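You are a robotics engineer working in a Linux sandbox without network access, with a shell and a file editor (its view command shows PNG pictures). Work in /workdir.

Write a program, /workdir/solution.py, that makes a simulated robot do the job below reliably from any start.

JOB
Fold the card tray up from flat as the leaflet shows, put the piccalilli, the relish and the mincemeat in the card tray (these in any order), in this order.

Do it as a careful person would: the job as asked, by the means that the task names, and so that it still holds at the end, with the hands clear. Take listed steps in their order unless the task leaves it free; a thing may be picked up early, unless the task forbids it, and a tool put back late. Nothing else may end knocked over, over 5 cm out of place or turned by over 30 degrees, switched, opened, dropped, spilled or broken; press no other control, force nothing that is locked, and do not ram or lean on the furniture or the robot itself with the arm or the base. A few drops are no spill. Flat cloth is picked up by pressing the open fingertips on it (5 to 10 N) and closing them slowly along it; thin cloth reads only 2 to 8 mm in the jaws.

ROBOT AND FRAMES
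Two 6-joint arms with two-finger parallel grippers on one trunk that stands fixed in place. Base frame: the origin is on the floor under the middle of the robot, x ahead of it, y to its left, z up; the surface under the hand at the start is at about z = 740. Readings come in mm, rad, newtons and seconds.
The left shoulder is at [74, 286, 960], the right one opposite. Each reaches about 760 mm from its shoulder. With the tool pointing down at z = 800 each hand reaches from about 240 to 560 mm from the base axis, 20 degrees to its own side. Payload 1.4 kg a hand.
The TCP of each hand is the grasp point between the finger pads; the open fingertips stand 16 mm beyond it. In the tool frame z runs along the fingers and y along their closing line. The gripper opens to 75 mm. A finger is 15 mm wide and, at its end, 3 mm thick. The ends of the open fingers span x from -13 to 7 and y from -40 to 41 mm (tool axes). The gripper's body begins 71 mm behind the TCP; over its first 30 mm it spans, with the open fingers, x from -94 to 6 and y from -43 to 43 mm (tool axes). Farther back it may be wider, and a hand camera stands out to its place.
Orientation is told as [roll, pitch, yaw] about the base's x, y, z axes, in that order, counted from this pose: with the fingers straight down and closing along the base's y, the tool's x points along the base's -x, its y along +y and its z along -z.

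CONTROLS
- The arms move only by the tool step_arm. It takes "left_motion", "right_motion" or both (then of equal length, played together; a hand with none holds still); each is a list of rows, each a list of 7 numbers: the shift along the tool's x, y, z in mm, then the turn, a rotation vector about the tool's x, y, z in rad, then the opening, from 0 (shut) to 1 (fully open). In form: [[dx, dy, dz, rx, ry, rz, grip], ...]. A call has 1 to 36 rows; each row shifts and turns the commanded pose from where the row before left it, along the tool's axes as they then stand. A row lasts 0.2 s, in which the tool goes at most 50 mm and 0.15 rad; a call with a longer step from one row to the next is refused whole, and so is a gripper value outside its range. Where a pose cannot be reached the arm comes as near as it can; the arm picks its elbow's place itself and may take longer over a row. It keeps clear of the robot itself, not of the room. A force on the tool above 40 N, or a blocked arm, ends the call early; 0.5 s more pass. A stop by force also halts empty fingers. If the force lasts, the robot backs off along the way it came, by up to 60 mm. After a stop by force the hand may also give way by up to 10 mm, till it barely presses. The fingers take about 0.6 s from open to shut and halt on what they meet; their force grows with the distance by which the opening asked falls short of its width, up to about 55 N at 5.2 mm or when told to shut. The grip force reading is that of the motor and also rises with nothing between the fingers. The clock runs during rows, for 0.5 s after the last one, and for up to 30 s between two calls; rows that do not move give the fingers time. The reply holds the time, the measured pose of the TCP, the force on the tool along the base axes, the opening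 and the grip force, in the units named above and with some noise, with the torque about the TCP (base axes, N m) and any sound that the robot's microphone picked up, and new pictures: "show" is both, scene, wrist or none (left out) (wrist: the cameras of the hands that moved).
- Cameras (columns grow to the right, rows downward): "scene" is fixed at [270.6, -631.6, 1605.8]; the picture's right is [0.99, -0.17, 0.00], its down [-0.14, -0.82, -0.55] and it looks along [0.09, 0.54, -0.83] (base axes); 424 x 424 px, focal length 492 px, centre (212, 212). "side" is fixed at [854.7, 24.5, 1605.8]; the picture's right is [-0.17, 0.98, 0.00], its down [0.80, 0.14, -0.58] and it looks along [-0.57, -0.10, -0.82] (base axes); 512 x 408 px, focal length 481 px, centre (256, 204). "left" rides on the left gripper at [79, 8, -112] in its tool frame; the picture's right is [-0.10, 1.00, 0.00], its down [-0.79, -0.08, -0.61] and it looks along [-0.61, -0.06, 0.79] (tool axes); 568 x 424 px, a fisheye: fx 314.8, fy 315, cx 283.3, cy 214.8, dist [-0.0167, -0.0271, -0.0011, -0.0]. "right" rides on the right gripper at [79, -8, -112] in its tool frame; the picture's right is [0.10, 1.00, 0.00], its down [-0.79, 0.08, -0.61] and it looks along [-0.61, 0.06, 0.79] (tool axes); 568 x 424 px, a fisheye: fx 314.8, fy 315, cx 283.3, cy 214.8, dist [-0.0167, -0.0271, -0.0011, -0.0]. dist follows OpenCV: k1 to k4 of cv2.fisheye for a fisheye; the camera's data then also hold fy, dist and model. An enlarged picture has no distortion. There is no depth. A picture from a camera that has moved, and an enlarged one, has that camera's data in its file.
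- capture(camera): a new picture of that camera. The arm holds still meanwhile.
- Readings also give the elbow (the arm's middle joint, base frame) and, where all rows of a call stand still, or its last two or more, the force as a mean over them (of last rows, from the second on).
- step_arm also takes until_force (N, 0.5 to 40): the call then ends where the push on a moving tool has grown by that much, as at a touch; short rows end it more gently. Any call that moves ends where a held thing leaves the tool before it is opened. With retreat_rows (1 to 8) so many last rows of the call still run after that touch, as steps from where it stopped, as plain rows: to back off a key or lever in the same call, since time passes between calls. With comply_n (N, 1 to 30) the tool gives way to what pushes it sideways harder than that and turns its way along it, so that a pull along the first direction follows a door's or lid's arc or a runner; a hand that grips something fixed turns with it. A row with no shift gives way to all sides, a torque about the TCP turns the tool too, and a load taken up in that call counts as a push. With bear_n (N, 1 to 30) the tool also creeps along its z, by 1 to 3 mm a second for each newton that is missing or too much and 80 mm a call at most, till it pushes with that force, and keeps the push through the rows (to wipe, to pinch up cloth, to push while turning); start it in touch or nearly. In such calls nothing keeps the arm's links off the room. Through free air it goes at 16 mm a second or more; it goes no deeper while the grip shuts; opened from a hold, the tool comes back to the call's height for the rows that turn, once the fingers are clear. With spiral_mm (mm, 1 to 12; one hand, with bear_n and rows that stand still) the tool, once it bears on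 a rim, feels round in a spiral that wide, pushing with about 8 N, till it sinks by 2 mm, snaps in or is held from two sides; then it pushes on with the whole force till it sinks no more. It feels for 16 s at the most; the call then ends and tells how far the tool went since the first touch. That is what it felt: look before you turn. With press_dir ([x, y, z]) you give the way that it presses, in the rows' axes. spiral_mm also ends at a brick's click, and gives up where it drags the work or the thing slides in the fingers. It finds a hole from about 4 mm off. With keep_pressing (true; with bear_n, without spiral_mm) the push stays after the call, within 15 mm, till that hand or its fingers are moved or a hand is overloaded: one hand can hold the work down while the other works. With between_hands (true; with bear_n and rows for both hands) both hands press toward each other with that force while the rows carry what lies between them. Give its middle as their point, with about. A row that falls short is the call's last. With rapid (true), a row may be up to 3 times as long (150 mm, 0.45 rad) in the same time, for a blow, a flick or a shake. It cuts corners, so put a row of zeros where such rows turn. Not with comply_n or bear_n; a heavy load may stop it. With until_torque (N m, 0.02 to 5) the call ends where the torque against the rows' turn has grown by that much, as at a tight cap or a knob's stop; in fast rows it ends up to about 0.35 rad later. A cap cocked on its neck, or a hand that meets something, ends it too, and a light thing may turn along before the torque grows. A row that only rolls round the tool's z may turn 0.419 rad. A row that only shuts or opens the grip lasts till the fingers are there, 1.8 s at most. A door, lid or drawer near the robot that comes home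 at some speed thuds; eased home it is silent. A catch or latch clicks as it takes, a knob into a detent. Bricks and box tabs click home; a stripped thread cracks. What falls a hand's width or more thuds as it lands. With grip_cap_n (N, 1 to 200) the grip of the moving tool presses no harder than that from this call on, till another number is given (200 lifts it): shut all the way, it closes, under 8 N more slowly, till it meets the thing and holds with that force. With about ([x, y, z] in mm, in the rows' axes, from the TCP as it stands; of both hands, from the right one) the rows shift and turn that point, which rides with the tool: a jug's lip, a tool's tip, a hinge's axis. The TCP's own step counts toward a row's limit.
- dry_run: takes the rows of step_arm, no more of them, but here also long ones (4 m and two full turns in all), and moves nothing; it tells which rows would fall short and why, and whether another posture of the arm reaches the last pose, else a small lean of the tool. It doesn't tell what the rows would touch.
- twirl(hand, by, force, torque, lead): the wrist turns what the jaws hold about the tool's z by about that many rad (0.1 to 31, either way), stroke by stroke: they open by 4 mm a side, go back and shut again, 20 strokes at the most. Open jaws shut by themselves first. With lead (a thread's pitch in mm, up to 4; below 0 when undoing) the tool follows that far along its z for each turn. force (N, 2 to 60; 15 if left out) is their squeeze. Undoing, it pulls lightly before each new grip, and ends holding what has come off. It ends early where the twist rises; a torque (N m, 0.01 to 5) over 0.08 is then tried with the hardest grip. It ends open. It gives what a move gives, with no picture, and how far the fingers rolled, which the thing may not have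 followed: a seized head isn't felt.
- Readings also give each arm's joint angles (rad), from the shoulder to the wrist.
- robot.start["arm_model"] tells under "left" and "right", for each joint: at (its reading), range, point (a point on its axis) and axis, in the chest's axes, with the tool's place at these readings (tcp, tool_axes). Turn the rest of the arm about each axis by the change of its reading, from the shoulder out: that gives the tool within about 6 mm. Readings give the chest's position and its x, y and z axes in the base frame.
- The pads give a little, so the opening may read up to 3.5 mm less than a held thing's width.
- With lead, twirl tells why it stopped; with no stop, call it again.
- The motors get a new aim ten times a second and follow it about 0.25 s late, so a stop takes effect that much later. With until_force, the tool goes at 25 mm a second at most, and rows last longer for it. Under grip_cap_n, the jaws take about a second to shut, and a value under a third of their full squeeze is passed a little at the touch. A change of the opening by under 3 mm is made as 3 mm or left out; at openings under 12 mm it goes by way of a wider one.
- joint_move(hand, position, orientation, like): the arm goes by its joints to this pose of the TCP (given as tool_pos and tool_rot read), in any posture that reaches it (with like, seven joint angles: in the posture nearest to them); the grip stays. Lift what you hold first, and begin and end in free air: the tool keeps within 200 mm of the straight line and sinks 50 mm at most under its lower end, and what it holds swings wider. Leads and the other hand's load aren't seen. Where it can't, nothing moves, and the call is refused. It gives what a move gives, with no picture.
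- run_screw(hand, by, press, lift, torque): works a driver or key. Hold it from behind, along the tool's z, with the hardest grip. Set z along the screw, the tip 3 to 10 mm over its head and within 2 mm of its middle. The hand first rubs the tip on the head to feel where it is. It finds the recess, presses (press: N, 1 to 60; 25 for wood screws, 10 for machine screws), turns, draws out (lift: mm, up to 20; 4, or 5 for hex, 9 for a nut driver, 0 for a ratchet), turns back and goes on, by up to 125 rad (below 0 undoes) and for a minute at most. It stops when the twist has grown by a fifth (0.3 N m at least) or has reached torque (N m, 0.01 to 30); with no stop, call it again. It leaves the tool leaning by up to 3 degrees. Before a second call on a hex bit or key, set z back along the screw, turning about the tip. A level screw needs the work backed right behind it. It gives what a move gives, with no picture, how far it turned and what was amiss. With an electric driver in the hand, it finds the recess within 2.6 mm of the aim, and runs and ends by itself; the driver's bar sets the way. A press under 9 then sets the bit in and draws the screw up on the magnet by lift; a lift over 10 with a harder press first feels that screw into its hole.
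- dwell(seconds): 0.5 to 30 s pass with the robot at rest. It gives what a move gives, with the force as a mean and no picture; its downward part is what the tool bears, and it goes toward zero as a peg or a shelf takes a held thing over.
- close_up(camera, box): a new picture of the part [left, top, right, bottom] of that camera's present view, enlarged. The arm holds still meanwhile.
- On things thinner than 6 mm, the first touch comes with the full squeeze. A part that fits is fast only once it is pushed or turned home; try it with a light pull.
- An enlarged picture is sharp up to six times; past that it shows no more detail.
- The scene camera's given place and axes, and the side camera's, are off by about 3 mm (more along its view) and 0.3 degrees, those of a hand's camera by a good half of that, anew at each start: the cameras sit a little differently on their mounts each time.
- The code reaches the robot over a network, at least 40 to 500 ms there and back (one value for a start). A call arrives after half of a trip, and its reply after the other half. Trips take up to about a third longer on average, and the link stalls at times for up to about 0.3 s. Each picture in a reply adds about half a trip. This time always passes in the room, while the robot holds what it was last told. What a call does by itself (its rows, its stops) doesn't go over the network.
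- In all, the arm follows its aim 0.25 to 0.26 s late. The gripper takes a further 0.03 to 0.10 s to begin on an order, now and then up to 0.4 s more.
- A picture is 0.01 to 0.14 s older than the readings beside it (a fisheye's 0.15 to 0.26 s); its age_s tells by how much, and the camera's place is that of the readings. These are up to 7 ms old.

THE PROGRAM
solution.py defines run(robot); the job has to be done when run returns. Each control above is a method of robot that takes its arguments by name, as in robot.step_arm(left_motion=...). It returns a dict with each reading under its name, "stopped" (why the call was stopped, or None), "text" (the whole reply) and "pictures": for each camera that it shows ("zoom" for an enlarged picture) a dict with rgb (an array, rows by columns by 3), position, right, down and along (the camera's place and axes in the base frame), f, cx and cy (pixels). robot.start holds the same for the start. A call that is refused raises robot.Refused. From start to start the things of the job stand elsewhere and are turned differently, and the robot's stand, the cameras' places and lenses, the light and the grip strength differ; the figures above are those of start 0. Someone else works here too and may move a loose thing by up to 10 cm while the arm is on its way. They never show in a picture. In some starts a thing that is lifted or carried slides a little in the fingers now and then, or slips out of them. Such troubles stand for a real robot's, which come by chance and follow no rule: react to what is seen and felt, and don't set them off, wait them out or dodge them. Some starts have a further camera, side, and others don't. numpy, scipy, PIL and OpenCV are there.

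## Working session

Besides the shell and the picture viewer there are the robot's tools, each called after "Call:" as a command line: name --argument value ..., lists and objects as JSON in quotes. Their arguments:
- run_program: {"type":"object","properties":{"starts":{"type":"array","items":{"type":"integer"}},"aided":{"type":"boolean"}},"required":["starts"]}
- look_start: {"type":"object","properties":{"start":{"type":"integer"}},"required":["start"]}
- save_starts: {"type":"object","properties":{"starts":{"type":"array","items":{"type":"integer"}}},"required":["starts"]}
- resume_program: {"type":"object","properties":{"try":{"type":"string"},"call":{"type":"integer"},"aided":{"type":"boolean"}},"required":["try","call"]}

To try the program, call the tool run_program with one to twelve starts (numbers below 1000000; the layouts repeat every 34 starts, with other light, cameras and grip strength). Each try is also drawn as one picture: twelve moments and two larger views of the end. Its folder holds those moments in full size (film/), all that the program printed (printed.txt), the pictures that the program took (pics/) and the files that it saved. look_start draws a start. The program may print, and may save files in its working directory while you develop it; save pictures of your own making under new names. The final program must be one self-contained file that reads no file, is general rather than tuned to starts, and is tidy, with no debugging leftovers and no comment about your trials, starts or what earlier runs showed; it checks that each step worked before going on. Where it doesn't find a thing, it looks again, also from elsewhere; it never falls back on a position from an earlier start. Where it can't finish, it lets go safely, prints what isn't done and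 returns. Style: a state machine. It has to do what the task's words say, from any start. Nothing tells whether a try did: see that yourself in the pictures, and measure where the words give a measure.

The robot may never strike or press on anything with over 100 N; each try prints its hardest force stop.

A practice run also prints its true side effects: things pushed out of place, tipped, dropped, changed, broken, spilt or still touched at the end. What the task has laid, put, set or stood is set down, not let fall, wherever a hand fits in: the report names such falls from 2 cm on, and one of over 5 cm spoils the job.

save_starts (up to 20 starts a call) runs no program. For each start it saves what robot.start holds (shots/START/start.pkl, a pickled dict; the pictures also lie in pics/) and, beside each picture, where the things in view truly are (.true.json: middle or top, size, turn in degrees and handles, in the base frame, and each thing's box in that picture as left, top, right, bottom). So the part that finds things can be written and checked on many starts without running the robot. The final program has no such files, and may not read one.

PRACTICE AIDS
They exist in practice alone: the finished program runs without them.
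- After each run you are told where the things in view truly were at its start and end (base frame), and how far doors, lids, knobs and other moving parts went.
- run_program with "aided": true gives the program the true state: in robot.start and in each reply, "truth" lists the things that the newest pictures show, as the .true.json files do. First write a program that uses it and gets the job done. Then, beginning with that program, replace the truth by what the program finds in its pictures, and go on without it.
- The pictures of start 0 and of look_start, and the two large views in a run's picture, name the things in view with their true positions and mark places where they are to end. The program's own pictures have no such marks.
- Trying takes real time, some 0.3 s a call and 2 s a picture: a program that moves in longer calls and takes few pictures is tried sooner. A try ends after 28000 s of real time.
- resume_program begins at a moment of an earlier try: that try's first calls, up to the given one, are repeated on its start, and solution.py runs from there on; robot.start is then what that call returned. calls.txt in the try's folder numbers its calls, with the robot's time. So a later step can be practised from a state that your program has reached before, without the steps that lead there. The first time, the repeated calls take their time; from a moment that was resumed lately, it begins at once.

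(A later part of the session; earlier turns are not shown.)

Call:
run_program --starts '[21,16,8,29,20,7]' --aided true

```text
start 21: the program ran to its end; ended at 981 s after 440 calls; force stops 0; side effects: none; picture: runs/087_start21/film.png
truly, at the start (base frame, mm): card tray middle [389.0, 172.0, 741.0], turned -63.0 degrees; piccalilli middle [359.0, 447.0, 775.0], turned 180.0 degrees; card tray inside top [392.0, 174.0, 743.0], turned -63.0 degrees; relish middle [359.0, -104.0, 775.0], turned 109.0 degrees; mincemeat middle [591.0, -245.0, 775.0], turned 48.0 degrees; card tray left outer wall middle [326.0, 295.0, 741.0], turned to 0.0 degrees (shut 90.0, open 0.0); card tray left wall top middle [313.0, 319.0, 741.0], turned to -0.0 degrees (shut 90.0, open 0.0); card tray left front ear middle [257.0, 256.0, 741.0], turned to -0.0 degrees (shut 90.0, open 0.0); card tray left inner wall middle [301.0, 343.0, 741.0], turned to -0.0 degrees (shut 90.0, open 0.0); card tray left back ear middle [398.0, 328.0, 741.0], turned to 0.0 degrees (shut 90.0, open 0.0); card tray front wall middle [317.0, 135.0, 741.0], turned to -0.0 degrees (shut 90.0, open 0.0); card tray back wall middle [461.0, 209.0, 741.0], turned to -0.0 degrees (shut 90.0, open 0.0); card tray right outer wall middle [452.0, 50.0, 741.0], turned to 0.0 degrees (shut 90.0, open 0.0); card tray right front ear middle [380.0, 16.0, 741.0], turned to 0.0 degrees (shut 90.0, open 0.0); card tray right back ear middle [521.0, 89.0, 741.0], turned to -0.0 degrees (shut 90.0, open 0.0); card tray right wall top middle [464.0, 26.0, 741.0], turned to -0.0 degrees (shut 90.0, open 0.0)
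truly, at the end (base frame, mm): card tray middle [384.0, 0.0, 741.0], turned -101.0 degrees; piccalilli middle [395.0, 60.0, 778.0], turned 123.0 degrees; card tray inside top [388.0, -1.0, 743.0], turned -101.0 degrees; relish middle [384.0, -5.0, 778.0], turned 127.0 degrees; mincemeat middle [371.0, -63.0, 778.0], turned 81.0 degrees; card tray right wall top middle [362.0, -109.0, 789.0], turned to 92.4 degrees (shut 90.0, open 0.0); card tray left wall top middle [405.0, 108.0, 790.0], turned to 85.2 degrees (shut 90.0, open 0.0); card tray right outer wall middle [362.0, -112.0, 766.0], turned to 89.4 degrees (shut 90.0, open 0.0); card tray left outer wall middle [406.0, 111.0, 766.0], turned to 89.4 degrees (shut 90.0, open 0.0); card tray right back ear middle [394.0, -115.0, 764.0], turned to 89.5 degrees (shut 90.0, open 0.0); card tray left inner wall middle [405.0, 104.0, 766.0], turned to 93.9 degrees (shut 90.0, open 0.0); card tray right inner wall middle [363.0, -105.0, 766.0], turned to 86.7 degrees (shut 90.0, open 0.0); card tray left back ear middle [437.0, 101.0, 764.0], turned to 89.5 degrees (shut 90.0, open 0.0); card tray left front ear middle [374.0, 114.0, 764.0], turned to 89.5 degrees (shut 90.0, open 0.0); card tray right front ear middle [331.0, -102.0, 764.0], turned to 89.5 degrees (shut 90.0, open 0.0); card tray back wall middle [439.0, -12.0, 766.0], turned to 89.4 degrees (shut 90.0, open 0.0)
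truly, parts that move: card tray left outer wall turns from 90 (shut) to 0 (open) degrees: 0 at the start, -0.5 to 90.6 on the way, 89.4 at the end; card tray left wall top turns from 90 (shut) to 0 (open) degrees: -0 at the start, -1.1 to 85.3 on the way, 85.2 at the end; card tray left front ear turns from 90 (shut) to 0 (open) degrees: -0 at the start, -13.2 to 164.1 on the way, 89.5 at the end; card tray left inner wall turns from 90 (shut) to 0 (open) degrees: -0 at the start, -0 to 123.8 on the way, 93.9 at the end; card tray left back ear turns from 90 (shut) to 0 (open) degrees: 0 at the start, -6.2 to 147.2 on the way, 89.5 at the end; card tray front wall turns from 90 (shut) to 0 (open) degrees: -0 at the start, -0 to 140.8 on the way, 89.4 at the end; card tray back wall turns from 90 (shut) to 0 (open) degrees: -0 at the start, -0 to 137.5 on the way, 89.4 at the end; card tray right outer wall turns from 90 (shut) to 0 (open) degrees: 0 at the start, -0.1 to 90.7 on the way, 89.4 at the end

start 16: the program ran to its end; ended at 753 s after 324 calls; force stops 0; side effects: none; picture: runs/087_start16/film.png
truly, at the start (base frame, mm): card tray middle [423.0, -80.0, 741.0], turned -88.0 degrees; piccalilli middle [611.0, 129.0, 775.0], turned -23.0 degrees; card tray inside top [427.0, -80.0, 743.0], turned -88.0 degrees; relish middle [663.0, -196.0, 775.0], turned 135.0 degrees; mincemeat middle [625.0, 16.0, 775.0], turned 20.0 degrees; card tray right front ear middle [349.0, -217.0, 741.0], turned to 0.0 degrees (shut 90.0, open 0.0); card tray right outer wall middle [428.0, -217.0, 741.0], turned to 0.0 degrees (shut 90.0, open 0.0); card tray right wall top middle [429.0, -244.0, 741.0], turned to -0.0 degrees (shut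 90.0, open 0.0); card tray front wall middle [342.0, -83.0, 741.0], turned to -0.0 degrees (shut 90.0, open 0.0); card tray right inner wall middle [431.0, -271.0, 741.0], turned to -0.0 degrees (shut 90.0, open 0.0); card tray right back ear middle [507.0, -211.0, 741.0], turned to -0.0 degrees (shut 90.0, open 0.0); card tray back wall middle [503.0, -76.0, 741.0], turned to -0.0 degrees (shut 90.0, open 0.0); card tray left front ear middle [338.0, 51.0, 741.0], turned to -0.0 degrees (shut 90.0, open 0.0); card tray left outer wall middle [417.0, 58.0, 741.0], turned to 0.0 degrees (shut 90.0, open 0.0); card tray left wall top middle [416.0, 85.0, 741.0], turned to -0.0 degrees (shut 90.0, open 0.0); card tray left inner wall middle [415.0, 112.0, 741.0], turned to -0.0 degrees (shut 90.0, open 0.0)
truly, at the end (base frame, mm): card tray middle [408.0, 17.0, 741.0], turned -107.0 degrees; piccalilli middle [544.0, 384.0, 775.0], turned -16.0 degrees; card tray inside top [411.0, 16.0, 743.0], turned -107.0 degrees; relish middle [663.0, -196.0, 775.0], turned 135.0 degrees; mincemeat middle [625.0, 16.0, 775.0], turned 20.0 degrees; card tray left inner wall middle [444.0, 137.0, 799.0], turned to 72.0 degrees (shut 90.0, open 0.0); card tray left wall top middle [450.0, 155.0, 783.0], turned to 22.0 degrees (shut 90.0, open 0.0); card tray left front ear middle [405.0, 134.0, 768.0], turned to 86.9 degrees (shut 90.0, open 0.0); card tray right front ear middle [341.0, -77.0, 768.0], turned to 90.1 degrees (shut 90.0, open 0.0); card tray right inner wall middle [354.0, -157.0, 760.0], turned to 52.2 degrees (shut 90.0, open 0.0); card tray right back ear middle [408.0, -106.0, 767.0], turned to 72.5 degrees (shut 90.0, open 0.0); card tray left outer wall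 middle [445.0, 140.0, 761.0], turned to 51.9 degrees (shut 90.0, open 0.0); card tray left back ear middle [474.0, 114.0, 767.0], turned to 84.2 degrees (shut 90.0, open 0.0); card tray right wall top middle [359.0, -141.0, 742.0], turned to 0.6 degrees (shut 90.0, open 0.0); card tray right outer wall middle [367.0, -114.0, 742.0], turned to 0.0 degrees (shut 90.0, open 0.0); card tray front wall middle [349.0, 35.0, 765.0], turned to 79.8 degrees (shut 90.0, open 0.0)
truly, parts that move: card tray right front ear turns from 90 (shut) to 0 (open) degrees: 0 at the start, -12.4 to 163.5 on the way, 90.1 at the end; card tray right outer wall turns from 90 (shut) to 0 (open) degrees: 0 at the start, -0.3 to 1 on the way, 0 at the end; card tray right wall top turns from 90 (shut) to 0 (open) degrees: -0 at the start, -0.5 to 12.9 on the way, 0.6 at the end; card tray front wall turns from 90 (shut) to 0 (open) degrees: -0 at the start, -0 to 140.4 on the way, 79.8 at the end; card tray right inner wall turns from 90 (shut) to 0 (open) degrees: -0 at the start, -0 to 72.7 on the way, 52.2 at the end; card tray right back ear turns from 90 (shut) to 0 (open) degrees: -0 at the start, -11 to 142.6 on the way, 72.5 at the end; card tray back wall turns from 90 (shut) to 0 (open) degrees: -0 at the start, -0 to 139.8 on the way, 81.8 at the end; card tray left front ear turns from 90 (shut) to 0 (open) degrees: -0 at the start, -12.4 to 164.7 on the way, 86.9 at the end

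start 8: the program ran to its end; ended at 461 s after 210 calls; force stops 1, the hardest at 40 N; side effects: none; picture: runs/087_start8/film.png
truly, at the start (base frame, mm): card tray middle [430.0, -57.0, 741.0], turned 73.0 degrees; piccalilli middle [395.0, 297.0, 775.0], turned -58.0 degrees; card tray inside top [426.0, -56.0, 743.0], turned 73.0 degrees; relish middle [466.0, -304.0, 775.0], turned -100.0 degrees; mincemeat middle [604.0, -58.0, 775.0], turned -163.0 degrees; card tray left wall top middle [382.0, -215.0, 741.0], turned to -0.0 degrees (shut 90.0, open 0.0); card tray left inner wall middle [374.0, -240.0, 741.0], turned to -0.0 degrees (shut 90.0, open 0.0); card tray left back ear middle [315.0, -162.0, 741.0], turned to 0.0 degrees (shut 90.0, open 0.0); card tray left outer wall middle [390.0, -188.0, 741.0], turned to 0.0 degrees (shut 90.0, open 0.0); card tray left front ear middle [467.0, -208.0, 741.0], turned to -0.0 degrees (shut 90.0, open 0.0); card tray back wall middle [353.0, -33.0, 741.0], turned to -0.0 degrees (shut 90.0, open 0.0); card tray right back ear middle [393.0, 95.0, 741.0], turned to -0.0 degrees (shut 90.0, open 0.0); card tray front wall middle [507.0, -80.0, 741.0], turned to -0.0 degrees (shut 90.0, open 0.0); card tray right outer wall middle [470.0, 75.0, 741.0], turned to 0.0 degrees (shut 90.0, open 0.0); card tray right wall top middle [478.0, 101.0, 741.0], turned to -0.0 degrees (shut 90.0, open 0.0); card tray right inner wall middle [485.0, 127.0, 741.0], turned to -0.0 degrees (shut 90.0, open 0.0)
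truly, at the end (base frame, mm): card tray middle [470.0, -21.0, 741.0], turned 77.0 degrees; piccalilli middle [356.0, 419.0, 775.0], turned -58.0 degrees; card tray inside top [466.0, -20.0, 743.0], turned 77.0 degrees; relish middle [421.0, -453.0, 775.0], turned -131.0 degrees; mincemeat middle [531.0, -421.0, 775.0], turned -163.0 degrees; card tray right back ear middle [436.0, 125.0, 762.0], turned to -0.0 degrees (shut 90.0, open 0.0); card tray left back ear middle [375.0, -137.0, 762.0], turned to -0.1 degrees (shut 90.0, open 0.0); card tray left inner wall middle [429.0, -199.0, 760.0], turned to 52.6 degrees (shut 90.0, open 0.0); card tray right inner wall middle [511.0, 156.0, 762.0], turned to 53.3 degrees (shut 90.0, open 0.0); card tray left wall top middle [433.0, -181.0, 742.0], turned to -0.6 degrees (shut 90.0, open 0.0); card tray left outer wall middle [439.0, -155.0, 742.0], turned to 0.1 degrees (shut 90.0, open 0.0); card tray right outer wall middle [501.0, 113.0, 742.0], turned to 0.1 degrees (shut 90.0, open 0.0); card tray right wall top middle [507.0, 140.0, 742.0], turned to 2.9 degrees (shut 90.0, open 0.0); card tray back wall middle [405.0, -6.0, 763.0], turned to 65.3 degrees (shut 90.0, open 0.0); card tray left front ear middle [517.0, -170.0, 742.0], turned to 0.6 degrees (shut 90.0, open 0.0); card tray right front ear middle [577.0, 92.0, 742.0], turned to 0.1 degrees (shut 90.0, open 0.0)
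truly, parts that move: card tray left wall top turns from 90 (shut) to 0 (open) degrees: -0 at the start, -0.6 to 9.5 on the way, -0.6 at the end; card tray left inner wall turns from 90 (shut) to 0 (open) degrees: -0 at the start, -0 to 68.8 on the way, 52.6 at the end; card tray left back ear turns from 90 (shut) to 0 (open) degrees: 0 at the start, -0.1 to 0.1 on the way, -0.1 at the end; card tray left outer wall turns from 90 (shut) to 0 (open) degrees: 0 at the start, -0.3 to 0.3 on the way, 0.1 at the end; card tray left front ear turns from 90 (shut) to 0 (open) degrees: -0 at the start, -0 to 0.6 on the way, 0.6 at the end; card tray back wall turns from 90 (shut) to 0 (open) degrees: -0 at the start, -0 to 93.1 on the way, 65.3 at the end; card tray right back ear turns from 90 (shut) to 0 (open) degrees: -0 at the start, -0 to 0.3 on the way, -0 at the end; card tray front wall turns from 90 (shut) to 0 (open) degrees: -0 at the start, -0 to 2.3 on the way, 1.2 at the end

start 29: the program ran to its end; ended at 1087 s after 470 calls; force stops 0; side effects: none; picture: runs/087_start29/film.png
truly, at the start (base frame, mm): card tray middle [521.0, 32.0, 741.0], turned 101.0 degrees; piccalilli middle [423.0, 466.0, 775.0], turned 73.0 degrees; card tray inside top [517.0, 32.0, 743.0], turned 101.0 degrees; relish middle [687.0, -186.0, 775.0], turned 34.0 degrees; mincemeat middle [461.0, -227.0, 775.0], turned -54.0 degrees; card tray right back ear middle [417.0, 149.0, 741.0], turned to -0.0 degrees (shut 90.0, open 0.0); card tray right wall top middle [489.0, 194.0, 741.0], turned to -0.0 degrees (shut 90.0, open 0.0); card tray right inner wall middle [484.0, 221.0, 741.0], turned to -0.0 degrees (shut 90.0, open 0.0); card tray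 right outer wall middle [494.0, 167.0, 741.0], turned to 0.0 degrees (shut 90.0, open 0.0); card tray back wall middle [442.0, 17.0, 741.0], turned to -0.0 degrees (shut 90.0, open 0.0); card tray right front ear middle [573.0, 180.0, 741.0], turned to 0.0 degrees (shut 90.0, open 0.0); card tray front wall middle [600.0, 48.0, 741.0], turned to -0.0 degrees (shut 90.0, open 0.0); card tray left back ear middle [469.0, -115.0, 741.0], turned to 0.0 degrees (shut 90.0, open 0.0); card tray left outer wall middle [547.0, -103.0, 741.0], turned to 0.0 degrees (shut 90.0, open 0.0); card tray left wall top middle [553.0, -129.0, 741.0], turned to -0.0 degrees (shut 90.0, open 0.0); card tray left front ear middle [624.0, -84.0, 741.0], turned to -0.0 degrees (shut 90.0, open 0.0)
truly, at the end (base frame, mm): card tray middle [397.0, -15.0, 741.0], turned 79.0 degrees; piccalilli middle [411.0, 46.0, 778.0], turned 17.0 degrees; card tray inside top [393.0, -14.0, 743.0], turned 79.0 degrees; relish middle [399.0, -18.0, 778.0], turned 82.0 degrees; mincemeat middle [386.0, -75.0, 778.0], turned -20.0 degrees; card tray left wall top middle [376.0, -123.0, 790.0], turned to 81.5 degrees (shut 90.0, open 0.0); card tray right wall top middle [418.0, 94.0, 790.0], turned to 88.6 degrees (shut 90.0, open 0.0); card tray left outer wall middle [375.0, -126.0, 766.0], turned to 89.4 degrees (shut 90.0, open 0.0); card tray right outer wall middle [418.0, 97.0, 766.0], turned to 89.4 degrees (shut 90.0, open 0.0); card tray left inner wall middle [377.0, -119.0, 767.0], turned to 97.5 degrees (shut 90.0, open 0.0); card tray left back ear middle [344.0, -117.0, 764.0], turned to 89.5 degrees (shut 90.0, open 0.0); card tray right inner wall middle [417.0, 90.0, 766.0], turned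 to 90.6 degrees (shut 90.0, open 0.0); card tray right back ear middle [386.0, 100.0, 764.0], turned to 89.5 degrees (shut 90.0, open 0.0); card tray left front ear middle [407.0, -129.0, 764.0], turned to 89.5 degrees (shut 90.0, open 0.0); card tray right front ear middle [449.0, 88.0, 764.0], turned to 89.5 degrees (shut 90.0, open 0.0); card tray back wall middle [341.0, -4.0, 766.0], turned to 89.4 degrees (shut 90.0, open 0.0)
truly, parts that move: card tray right back ear turns from 90 (shut) to 0 (open) degrees: -0 at the start, -18 to 162.4 on the way, 89.5 at the end; card tray right wall top turns from 90 (shut) to 0 (open) degrees: -0 at the start, -0.3 to 90.2 on the way, 88.6 at the end; card tray right inner wall turns from 90 (shut) to 0 (open) degrees: -0 at the start, -0 to 127.9 on the way, 90.6 at the end; card tray right outer wall turns from 90 (shut) to 0 (open) degrees: 0 at the start, -0.5 to 90.7 on the way, 89.4 at the end; card tray back wall turns from 90 (shut) to 0 (open) degrees: -0 at the start, -0 to 142.5 on the way, 89.4 at the end; card tray right front ear turns from 90 (shut) to 0 (open) degrees: 0 at the start, -10.8 to 143.6 on the way, 89.5 at the end; card tray front wall turns from 90 (shut) to 0 (open) degrees: -0 at the start, -0 to 139.7 on the way, 89.4 at the end; card tray left back ear turns from 90 (shut) to 0 (open) degrees: 0 at the start, -18 to 164 on the way, 89.5 at the end

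start 20: the program ran to its end; ended at 499 s after 215 calls; force stops 1, the hardest at 40 N; side effects: none; picture: runs/087_start20/film.png
truly, at the start (base frame, mm): card tray middle [475.0, 140.0, 741.0], turned -64.0 degrees; piccalilli middle [316.0, 347.0, 775.0], turned -98.0 degrees; card tray inside top [478.0, 142.0, 743.0], turned -64.0 degrees; relish middle [468.0, -218.0, 775.0], turned -119.0 degrees; mincemeat middle [315.0, -243.0, 775.0], turned 48.0 degrees; card tray left front ear middle [345.0, 226.0, 741.0], turned to -0.0 degrees (shut 90.0, open 0.0); card tray left outer wall middle [415.0, 264.0, 741.0], turned to 0.0 degrees (shut 90.0, open 0.0); card tray left wall top middle [403.0, 288.0, 741.0], turned to -0.0 degrees (shut 90.0, open 0.0); card tray front wall middle [402.0, 105.0, 741.0], turned to -0.0 degrees (shut 90.0, open 0.0); card tray left inner wall middle [391.0, 312.0, 741.0], turned to -0.0 degrees (shut 90.0, open 0.0); card tray right front ear middle [462.0, -16.0, 741.0], turned to 0.0 degrees (shut 90.0, open 0.0); card tray left back ear middle [487.0, 295.0, 741.0], turned to 0.0 degrees (shut 90.0, open 0.0); card tray back wall middle [547.0, 175.0, 741.0], turned to -0.0 degrees (shut 90.0, open 0.0); card tray right outer wall middle [535.0, 16.0, 741.0], turned to 0.0 degrees (shut 90.0, open 0.0); card tray right wall top middle [547.0, -8.0, 741.0], turned to -0.0 degrees (shut 90.0, open 0.0); card tray right inner wall middle [559.0, -32.0, 741.0], turned to -0.0 degrees (shut 90.0, open 0.0)
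truly, at the end (base frame, mm): card tray middle [456.0, -13.0, 742.0], turned -100.0 degrees; piccalilli middle [354.0, 418.0, 775.0], turned -99.0 degrees; card tray inside top [460.0, -14.0, 743.0], turned -100.0 degrees; relish middle [546.0, -330.0, 775.0], turned -120.0 degrees; mincemeat middle [324.0, -418.0, 775.0], turned 48.0 degrees; card tray left front ear middle [417.0, 131.0, 763.0], turned to -0.1 degrees (shut 90.0, open 0.0); card tray right front ear middle [368.0, -134.0, 763.0], turned to -0.1 degrees (shut 90.0, open 0.0); card tray right inner wall middle [423.0, -193.0, 760.0], turned to 52.6 degrees (shut 90.0, open 0.0); card tray left inner wall middle [489.0, 165.0, 761.0], turned to 52.9 degrees (shut 90.0, open 0.0); card tray left outer wall middle [481.0, 122.0, 742.0], turned to 0.1 degrees (shut 90.0, open 0.0); card tray right wall top middle [426.0, -175.0, 742.0], turned to -0.8 degrees (shut 90.0, open 0.0); card tray left wall top middle [486.0, 149.0, 742.0], turned to 2.7 degrees (shut 90.0, open 0.0); card tray right outer wall middle [431.0, -149.0, 742.0], turned to 0.1 degrees (shut 90.0, open 0.0); card tray front wall middle [392.0, -2.0, 764.0], turned to 69.5 degrees (shut 90.0, open 0.0); card tray left back ear middle [559.0, 104.0, 742.0], turned to 0.5 degrees (shut 90.0, open 0.0); card tray right back ear middle [510.0, -160.0, 742.0], turned to 0.6 degrees (shut 90.0, open 0.0)
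truly, parts that move: card tray left front ear turns from 90 (shut) to 0 (open) degrees: -0 at the start, -0.1 to 0.2 on the way, -0.1 at the end; card tray left outer wall turns from 90 (shut) to 0 (open) degrees: 0 at the start, -0.5 to 3.6 on the way, 0.1 at the end; card tray left wall top turns from 90 (shut) to 0 (open) degrees: -0 at the start, -0 to 8 on the way, 2.7 at the end; card tray front wall turns from 90 (shut) to 0 (open) degrees: -0 at the start, -0 to 121.1 on the way, 69.5 at the end; card tray left inner wall turns from 90 (shut) to 0 (open) degrees: -0 at the start, -0 to 69.7 on the way, 52.9 at the end; card tray right front ear turns from 90 (shut) to 0 (open) degrees: 0 at the start, -0.2 to 0.1 on the way, -0.1 at the end; card tray left back ear turns from 90 (shut) to 0 (open) degrees: 0 at the start, 0 to 0.5 on the way, 0.5 at the end; card tray back wall turns from 90 (shut) to 0 (open) degrees: -0 at the start, -0 to 2.7 on the way, 1.1 at the end

start 7: the program ran to its end; ended at 1066 s after 465 calls; force stops 1, the hardest at 42 N; side effects: none; picture: runs/087_start7/film.png
truly, at the start (base frame, mm): card tray middle [489.0, 8.0, 741.0], turned -70.0 degrees; piccalilli middle [404.0, 315.0, 775.0], turned -156.0 degrees; card tray inside top [493.0, 10.0, 743.0], turned -70.0 degrees; relish middle [466.0, -335.0, 775.0], turned 153.0 degrees; mincemeat middle [591.0, -222.0, 775.0], turned 137.0 degrees; card tray left front ear middle [370.0, 109.0, 741.0], turned to -0.0 degrees (shut 90.0, open 0.0); card tray left wall top middle [434.0, 164.0, 741.0], turned to -0.0 degrees (shut 90.0, open 0.0); card tray left inner wall middle [425.0, 189.0, 741.0], turned to -0.0 degrees (shut 90.0,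 open 0.0); card tray left outer wall middle [444.0, 138.0, 741.0], turned to 0.0 degrees (shut 90.0, open 0.0); card tray right front ear middle [460.0, -145.0, 741.0], turned to 0.0 degrees (shut 90.0, open 0.0); card tray front wall middle [413.0, -19.0, 741.0], turned to -0.0 degrees (shut 90.0, open 0.0); card tray left back ear middle [519.0, 161.0, 741.0], turned to 0.0 degrees (shut 90.0, open 0.0); card tray right outer wall middle [535.0, -121.0, 741.0], turned to 0.0 degrees (shut 90.0, open 0.0); card tray right wall top middle [545.0, -147.0, 741.0], turned to -0.0 degrees (shut 90.0, open 0.0); card tray right inner wall middle [554.0, -172.0, 741.0], turned to -0.0 degrees (shut 90.0, open 0.0); card tray back wall middle [566.0, 35.0, 741.0], turned to -0.0 degrees (shut 90.0, open 0.0)
truly, at the end (base frame, mm): card tray middle [388.0, -17.0, 741.0], turned -99.0 degrees; piccalilli middle [396.0, 44.0, 778.0], turned 148.0 degrees; card tray inside top [392.0, -17.0, 743.0], turned -99.0 degrees; relish middle [378.0, -77.0, 778.0], turned 159.0 degrees; mincemeat middle [388.0, -17.0, 778.0], turned 98.0 degrees; card tray right wall top middle [370.0, -125.0, 790.0], turned to 79.6 degrees (shut 90.0, open 0.0); card tray left wall top middle [406.0, 92.0, 790.0], turned to 86.5 degrees (shut 90.0, open 0.0); card tray right outer wall middle [369.0, -129.0, 766.0], turned to 89.5 degrees (shut 90.0, open 0.0); card tray right inner wall middle [371.0, -122.0, 767.0], turned to 99.4 degrees (shut 90.0, open 0.0); card tray right back ear middle [402.0, -131.0, 764.0], turned to 89.5 degrees (shut 90.0, open 0.0); card tray left outer wall middle [407.0, 95.0, 766.0], turned to 89.4 degrees (shut 90.0, open 0.0); card tray left inner wall middle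 [405.0, 88.0, 766.0], turned to 92.6 degrees (shut 90.0, open 0.0); card tray left back ear middle [438.0, 87.0, 764.0], turned to 89.5 degrees (shut 90.0, open 0.0); card tray left front ear middle [374.0, 97.0, 764.0], turned to 89.5 degrees (shut 90.0, open 0.0); card tray front wall middle [332.0, -7.0, 766.0], turned to 89.4 degrees (shut 90.0, open 0.0); card tray back wall middle [444.0, -26.0, 766.0], turned to 89.4 degrees (shut 90.0, open 0.0)
truly, parts that move: card tray left front ear turns from 90 (shut) to 0 (open) degrees: -0 at the start, -12.4 to 164.2 on the way, 89.5 at the end; card tray left wall top turns from 90 (shut) to 0 (open) degrees: -0 at the start, -0.3 to 88.2 on the way, 86.5 at the end; card tray left inner wall turns from 90 (shut) to 0 (open) degrees: -0 at the start, -0 to 125.4 on the way, 92.6 at the end; card tray left outer wall turns from 90 (shut) to 0 (open) degrees: 0 at the start, -0.3 to 90.6 on the way, 89.4 at the end; card tray right front ear turns from 90 (shut) to 0 (open) degrees: 0 at the start, -12.4 to 166.4 on the way, 89.5 at the end; card tray front wall turns from 90 (shut) to 0 (open) degrees: -0 at the start, -0 to 140.5 on the way, 89.4 at the end; card tray left back ear turns from 90 (shut) to 0 (open) degrees: 0 at the start, -12.6 to 145.9 on the way, 89.5 at the end; card tray right outer wall turns from 90 (shut) to 0 (open) degrees: 0 at the start, -0.4 to 90.7 on the way, 89.5 at the end
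```

```bash
cd /workdir; ls; ls runs | tail -20; wc -l src/*.py
```

```text
__pycache__
dev
log.txt
pics
runs
shots
solution.py
src
start0
tmp
078_start2
079_start2
080_start2
081_start2
082_start2
083_start2
084_start2
085_start2
086_start16
086_start19
086_start2
086_start21
086_start30
086_start5
087_start16
087_start20
087_start21
087_start29
087_start7
087_start8
  108 src/10_head.py
  147 src/20_arm.py
  282 src/30_motion.py
  133 src/40_tray.py
  323 src/50_vision.py
  347 src/60_folding.py
  211 src/70_moving.py
  311 src/90_job.py
 1862 total
```

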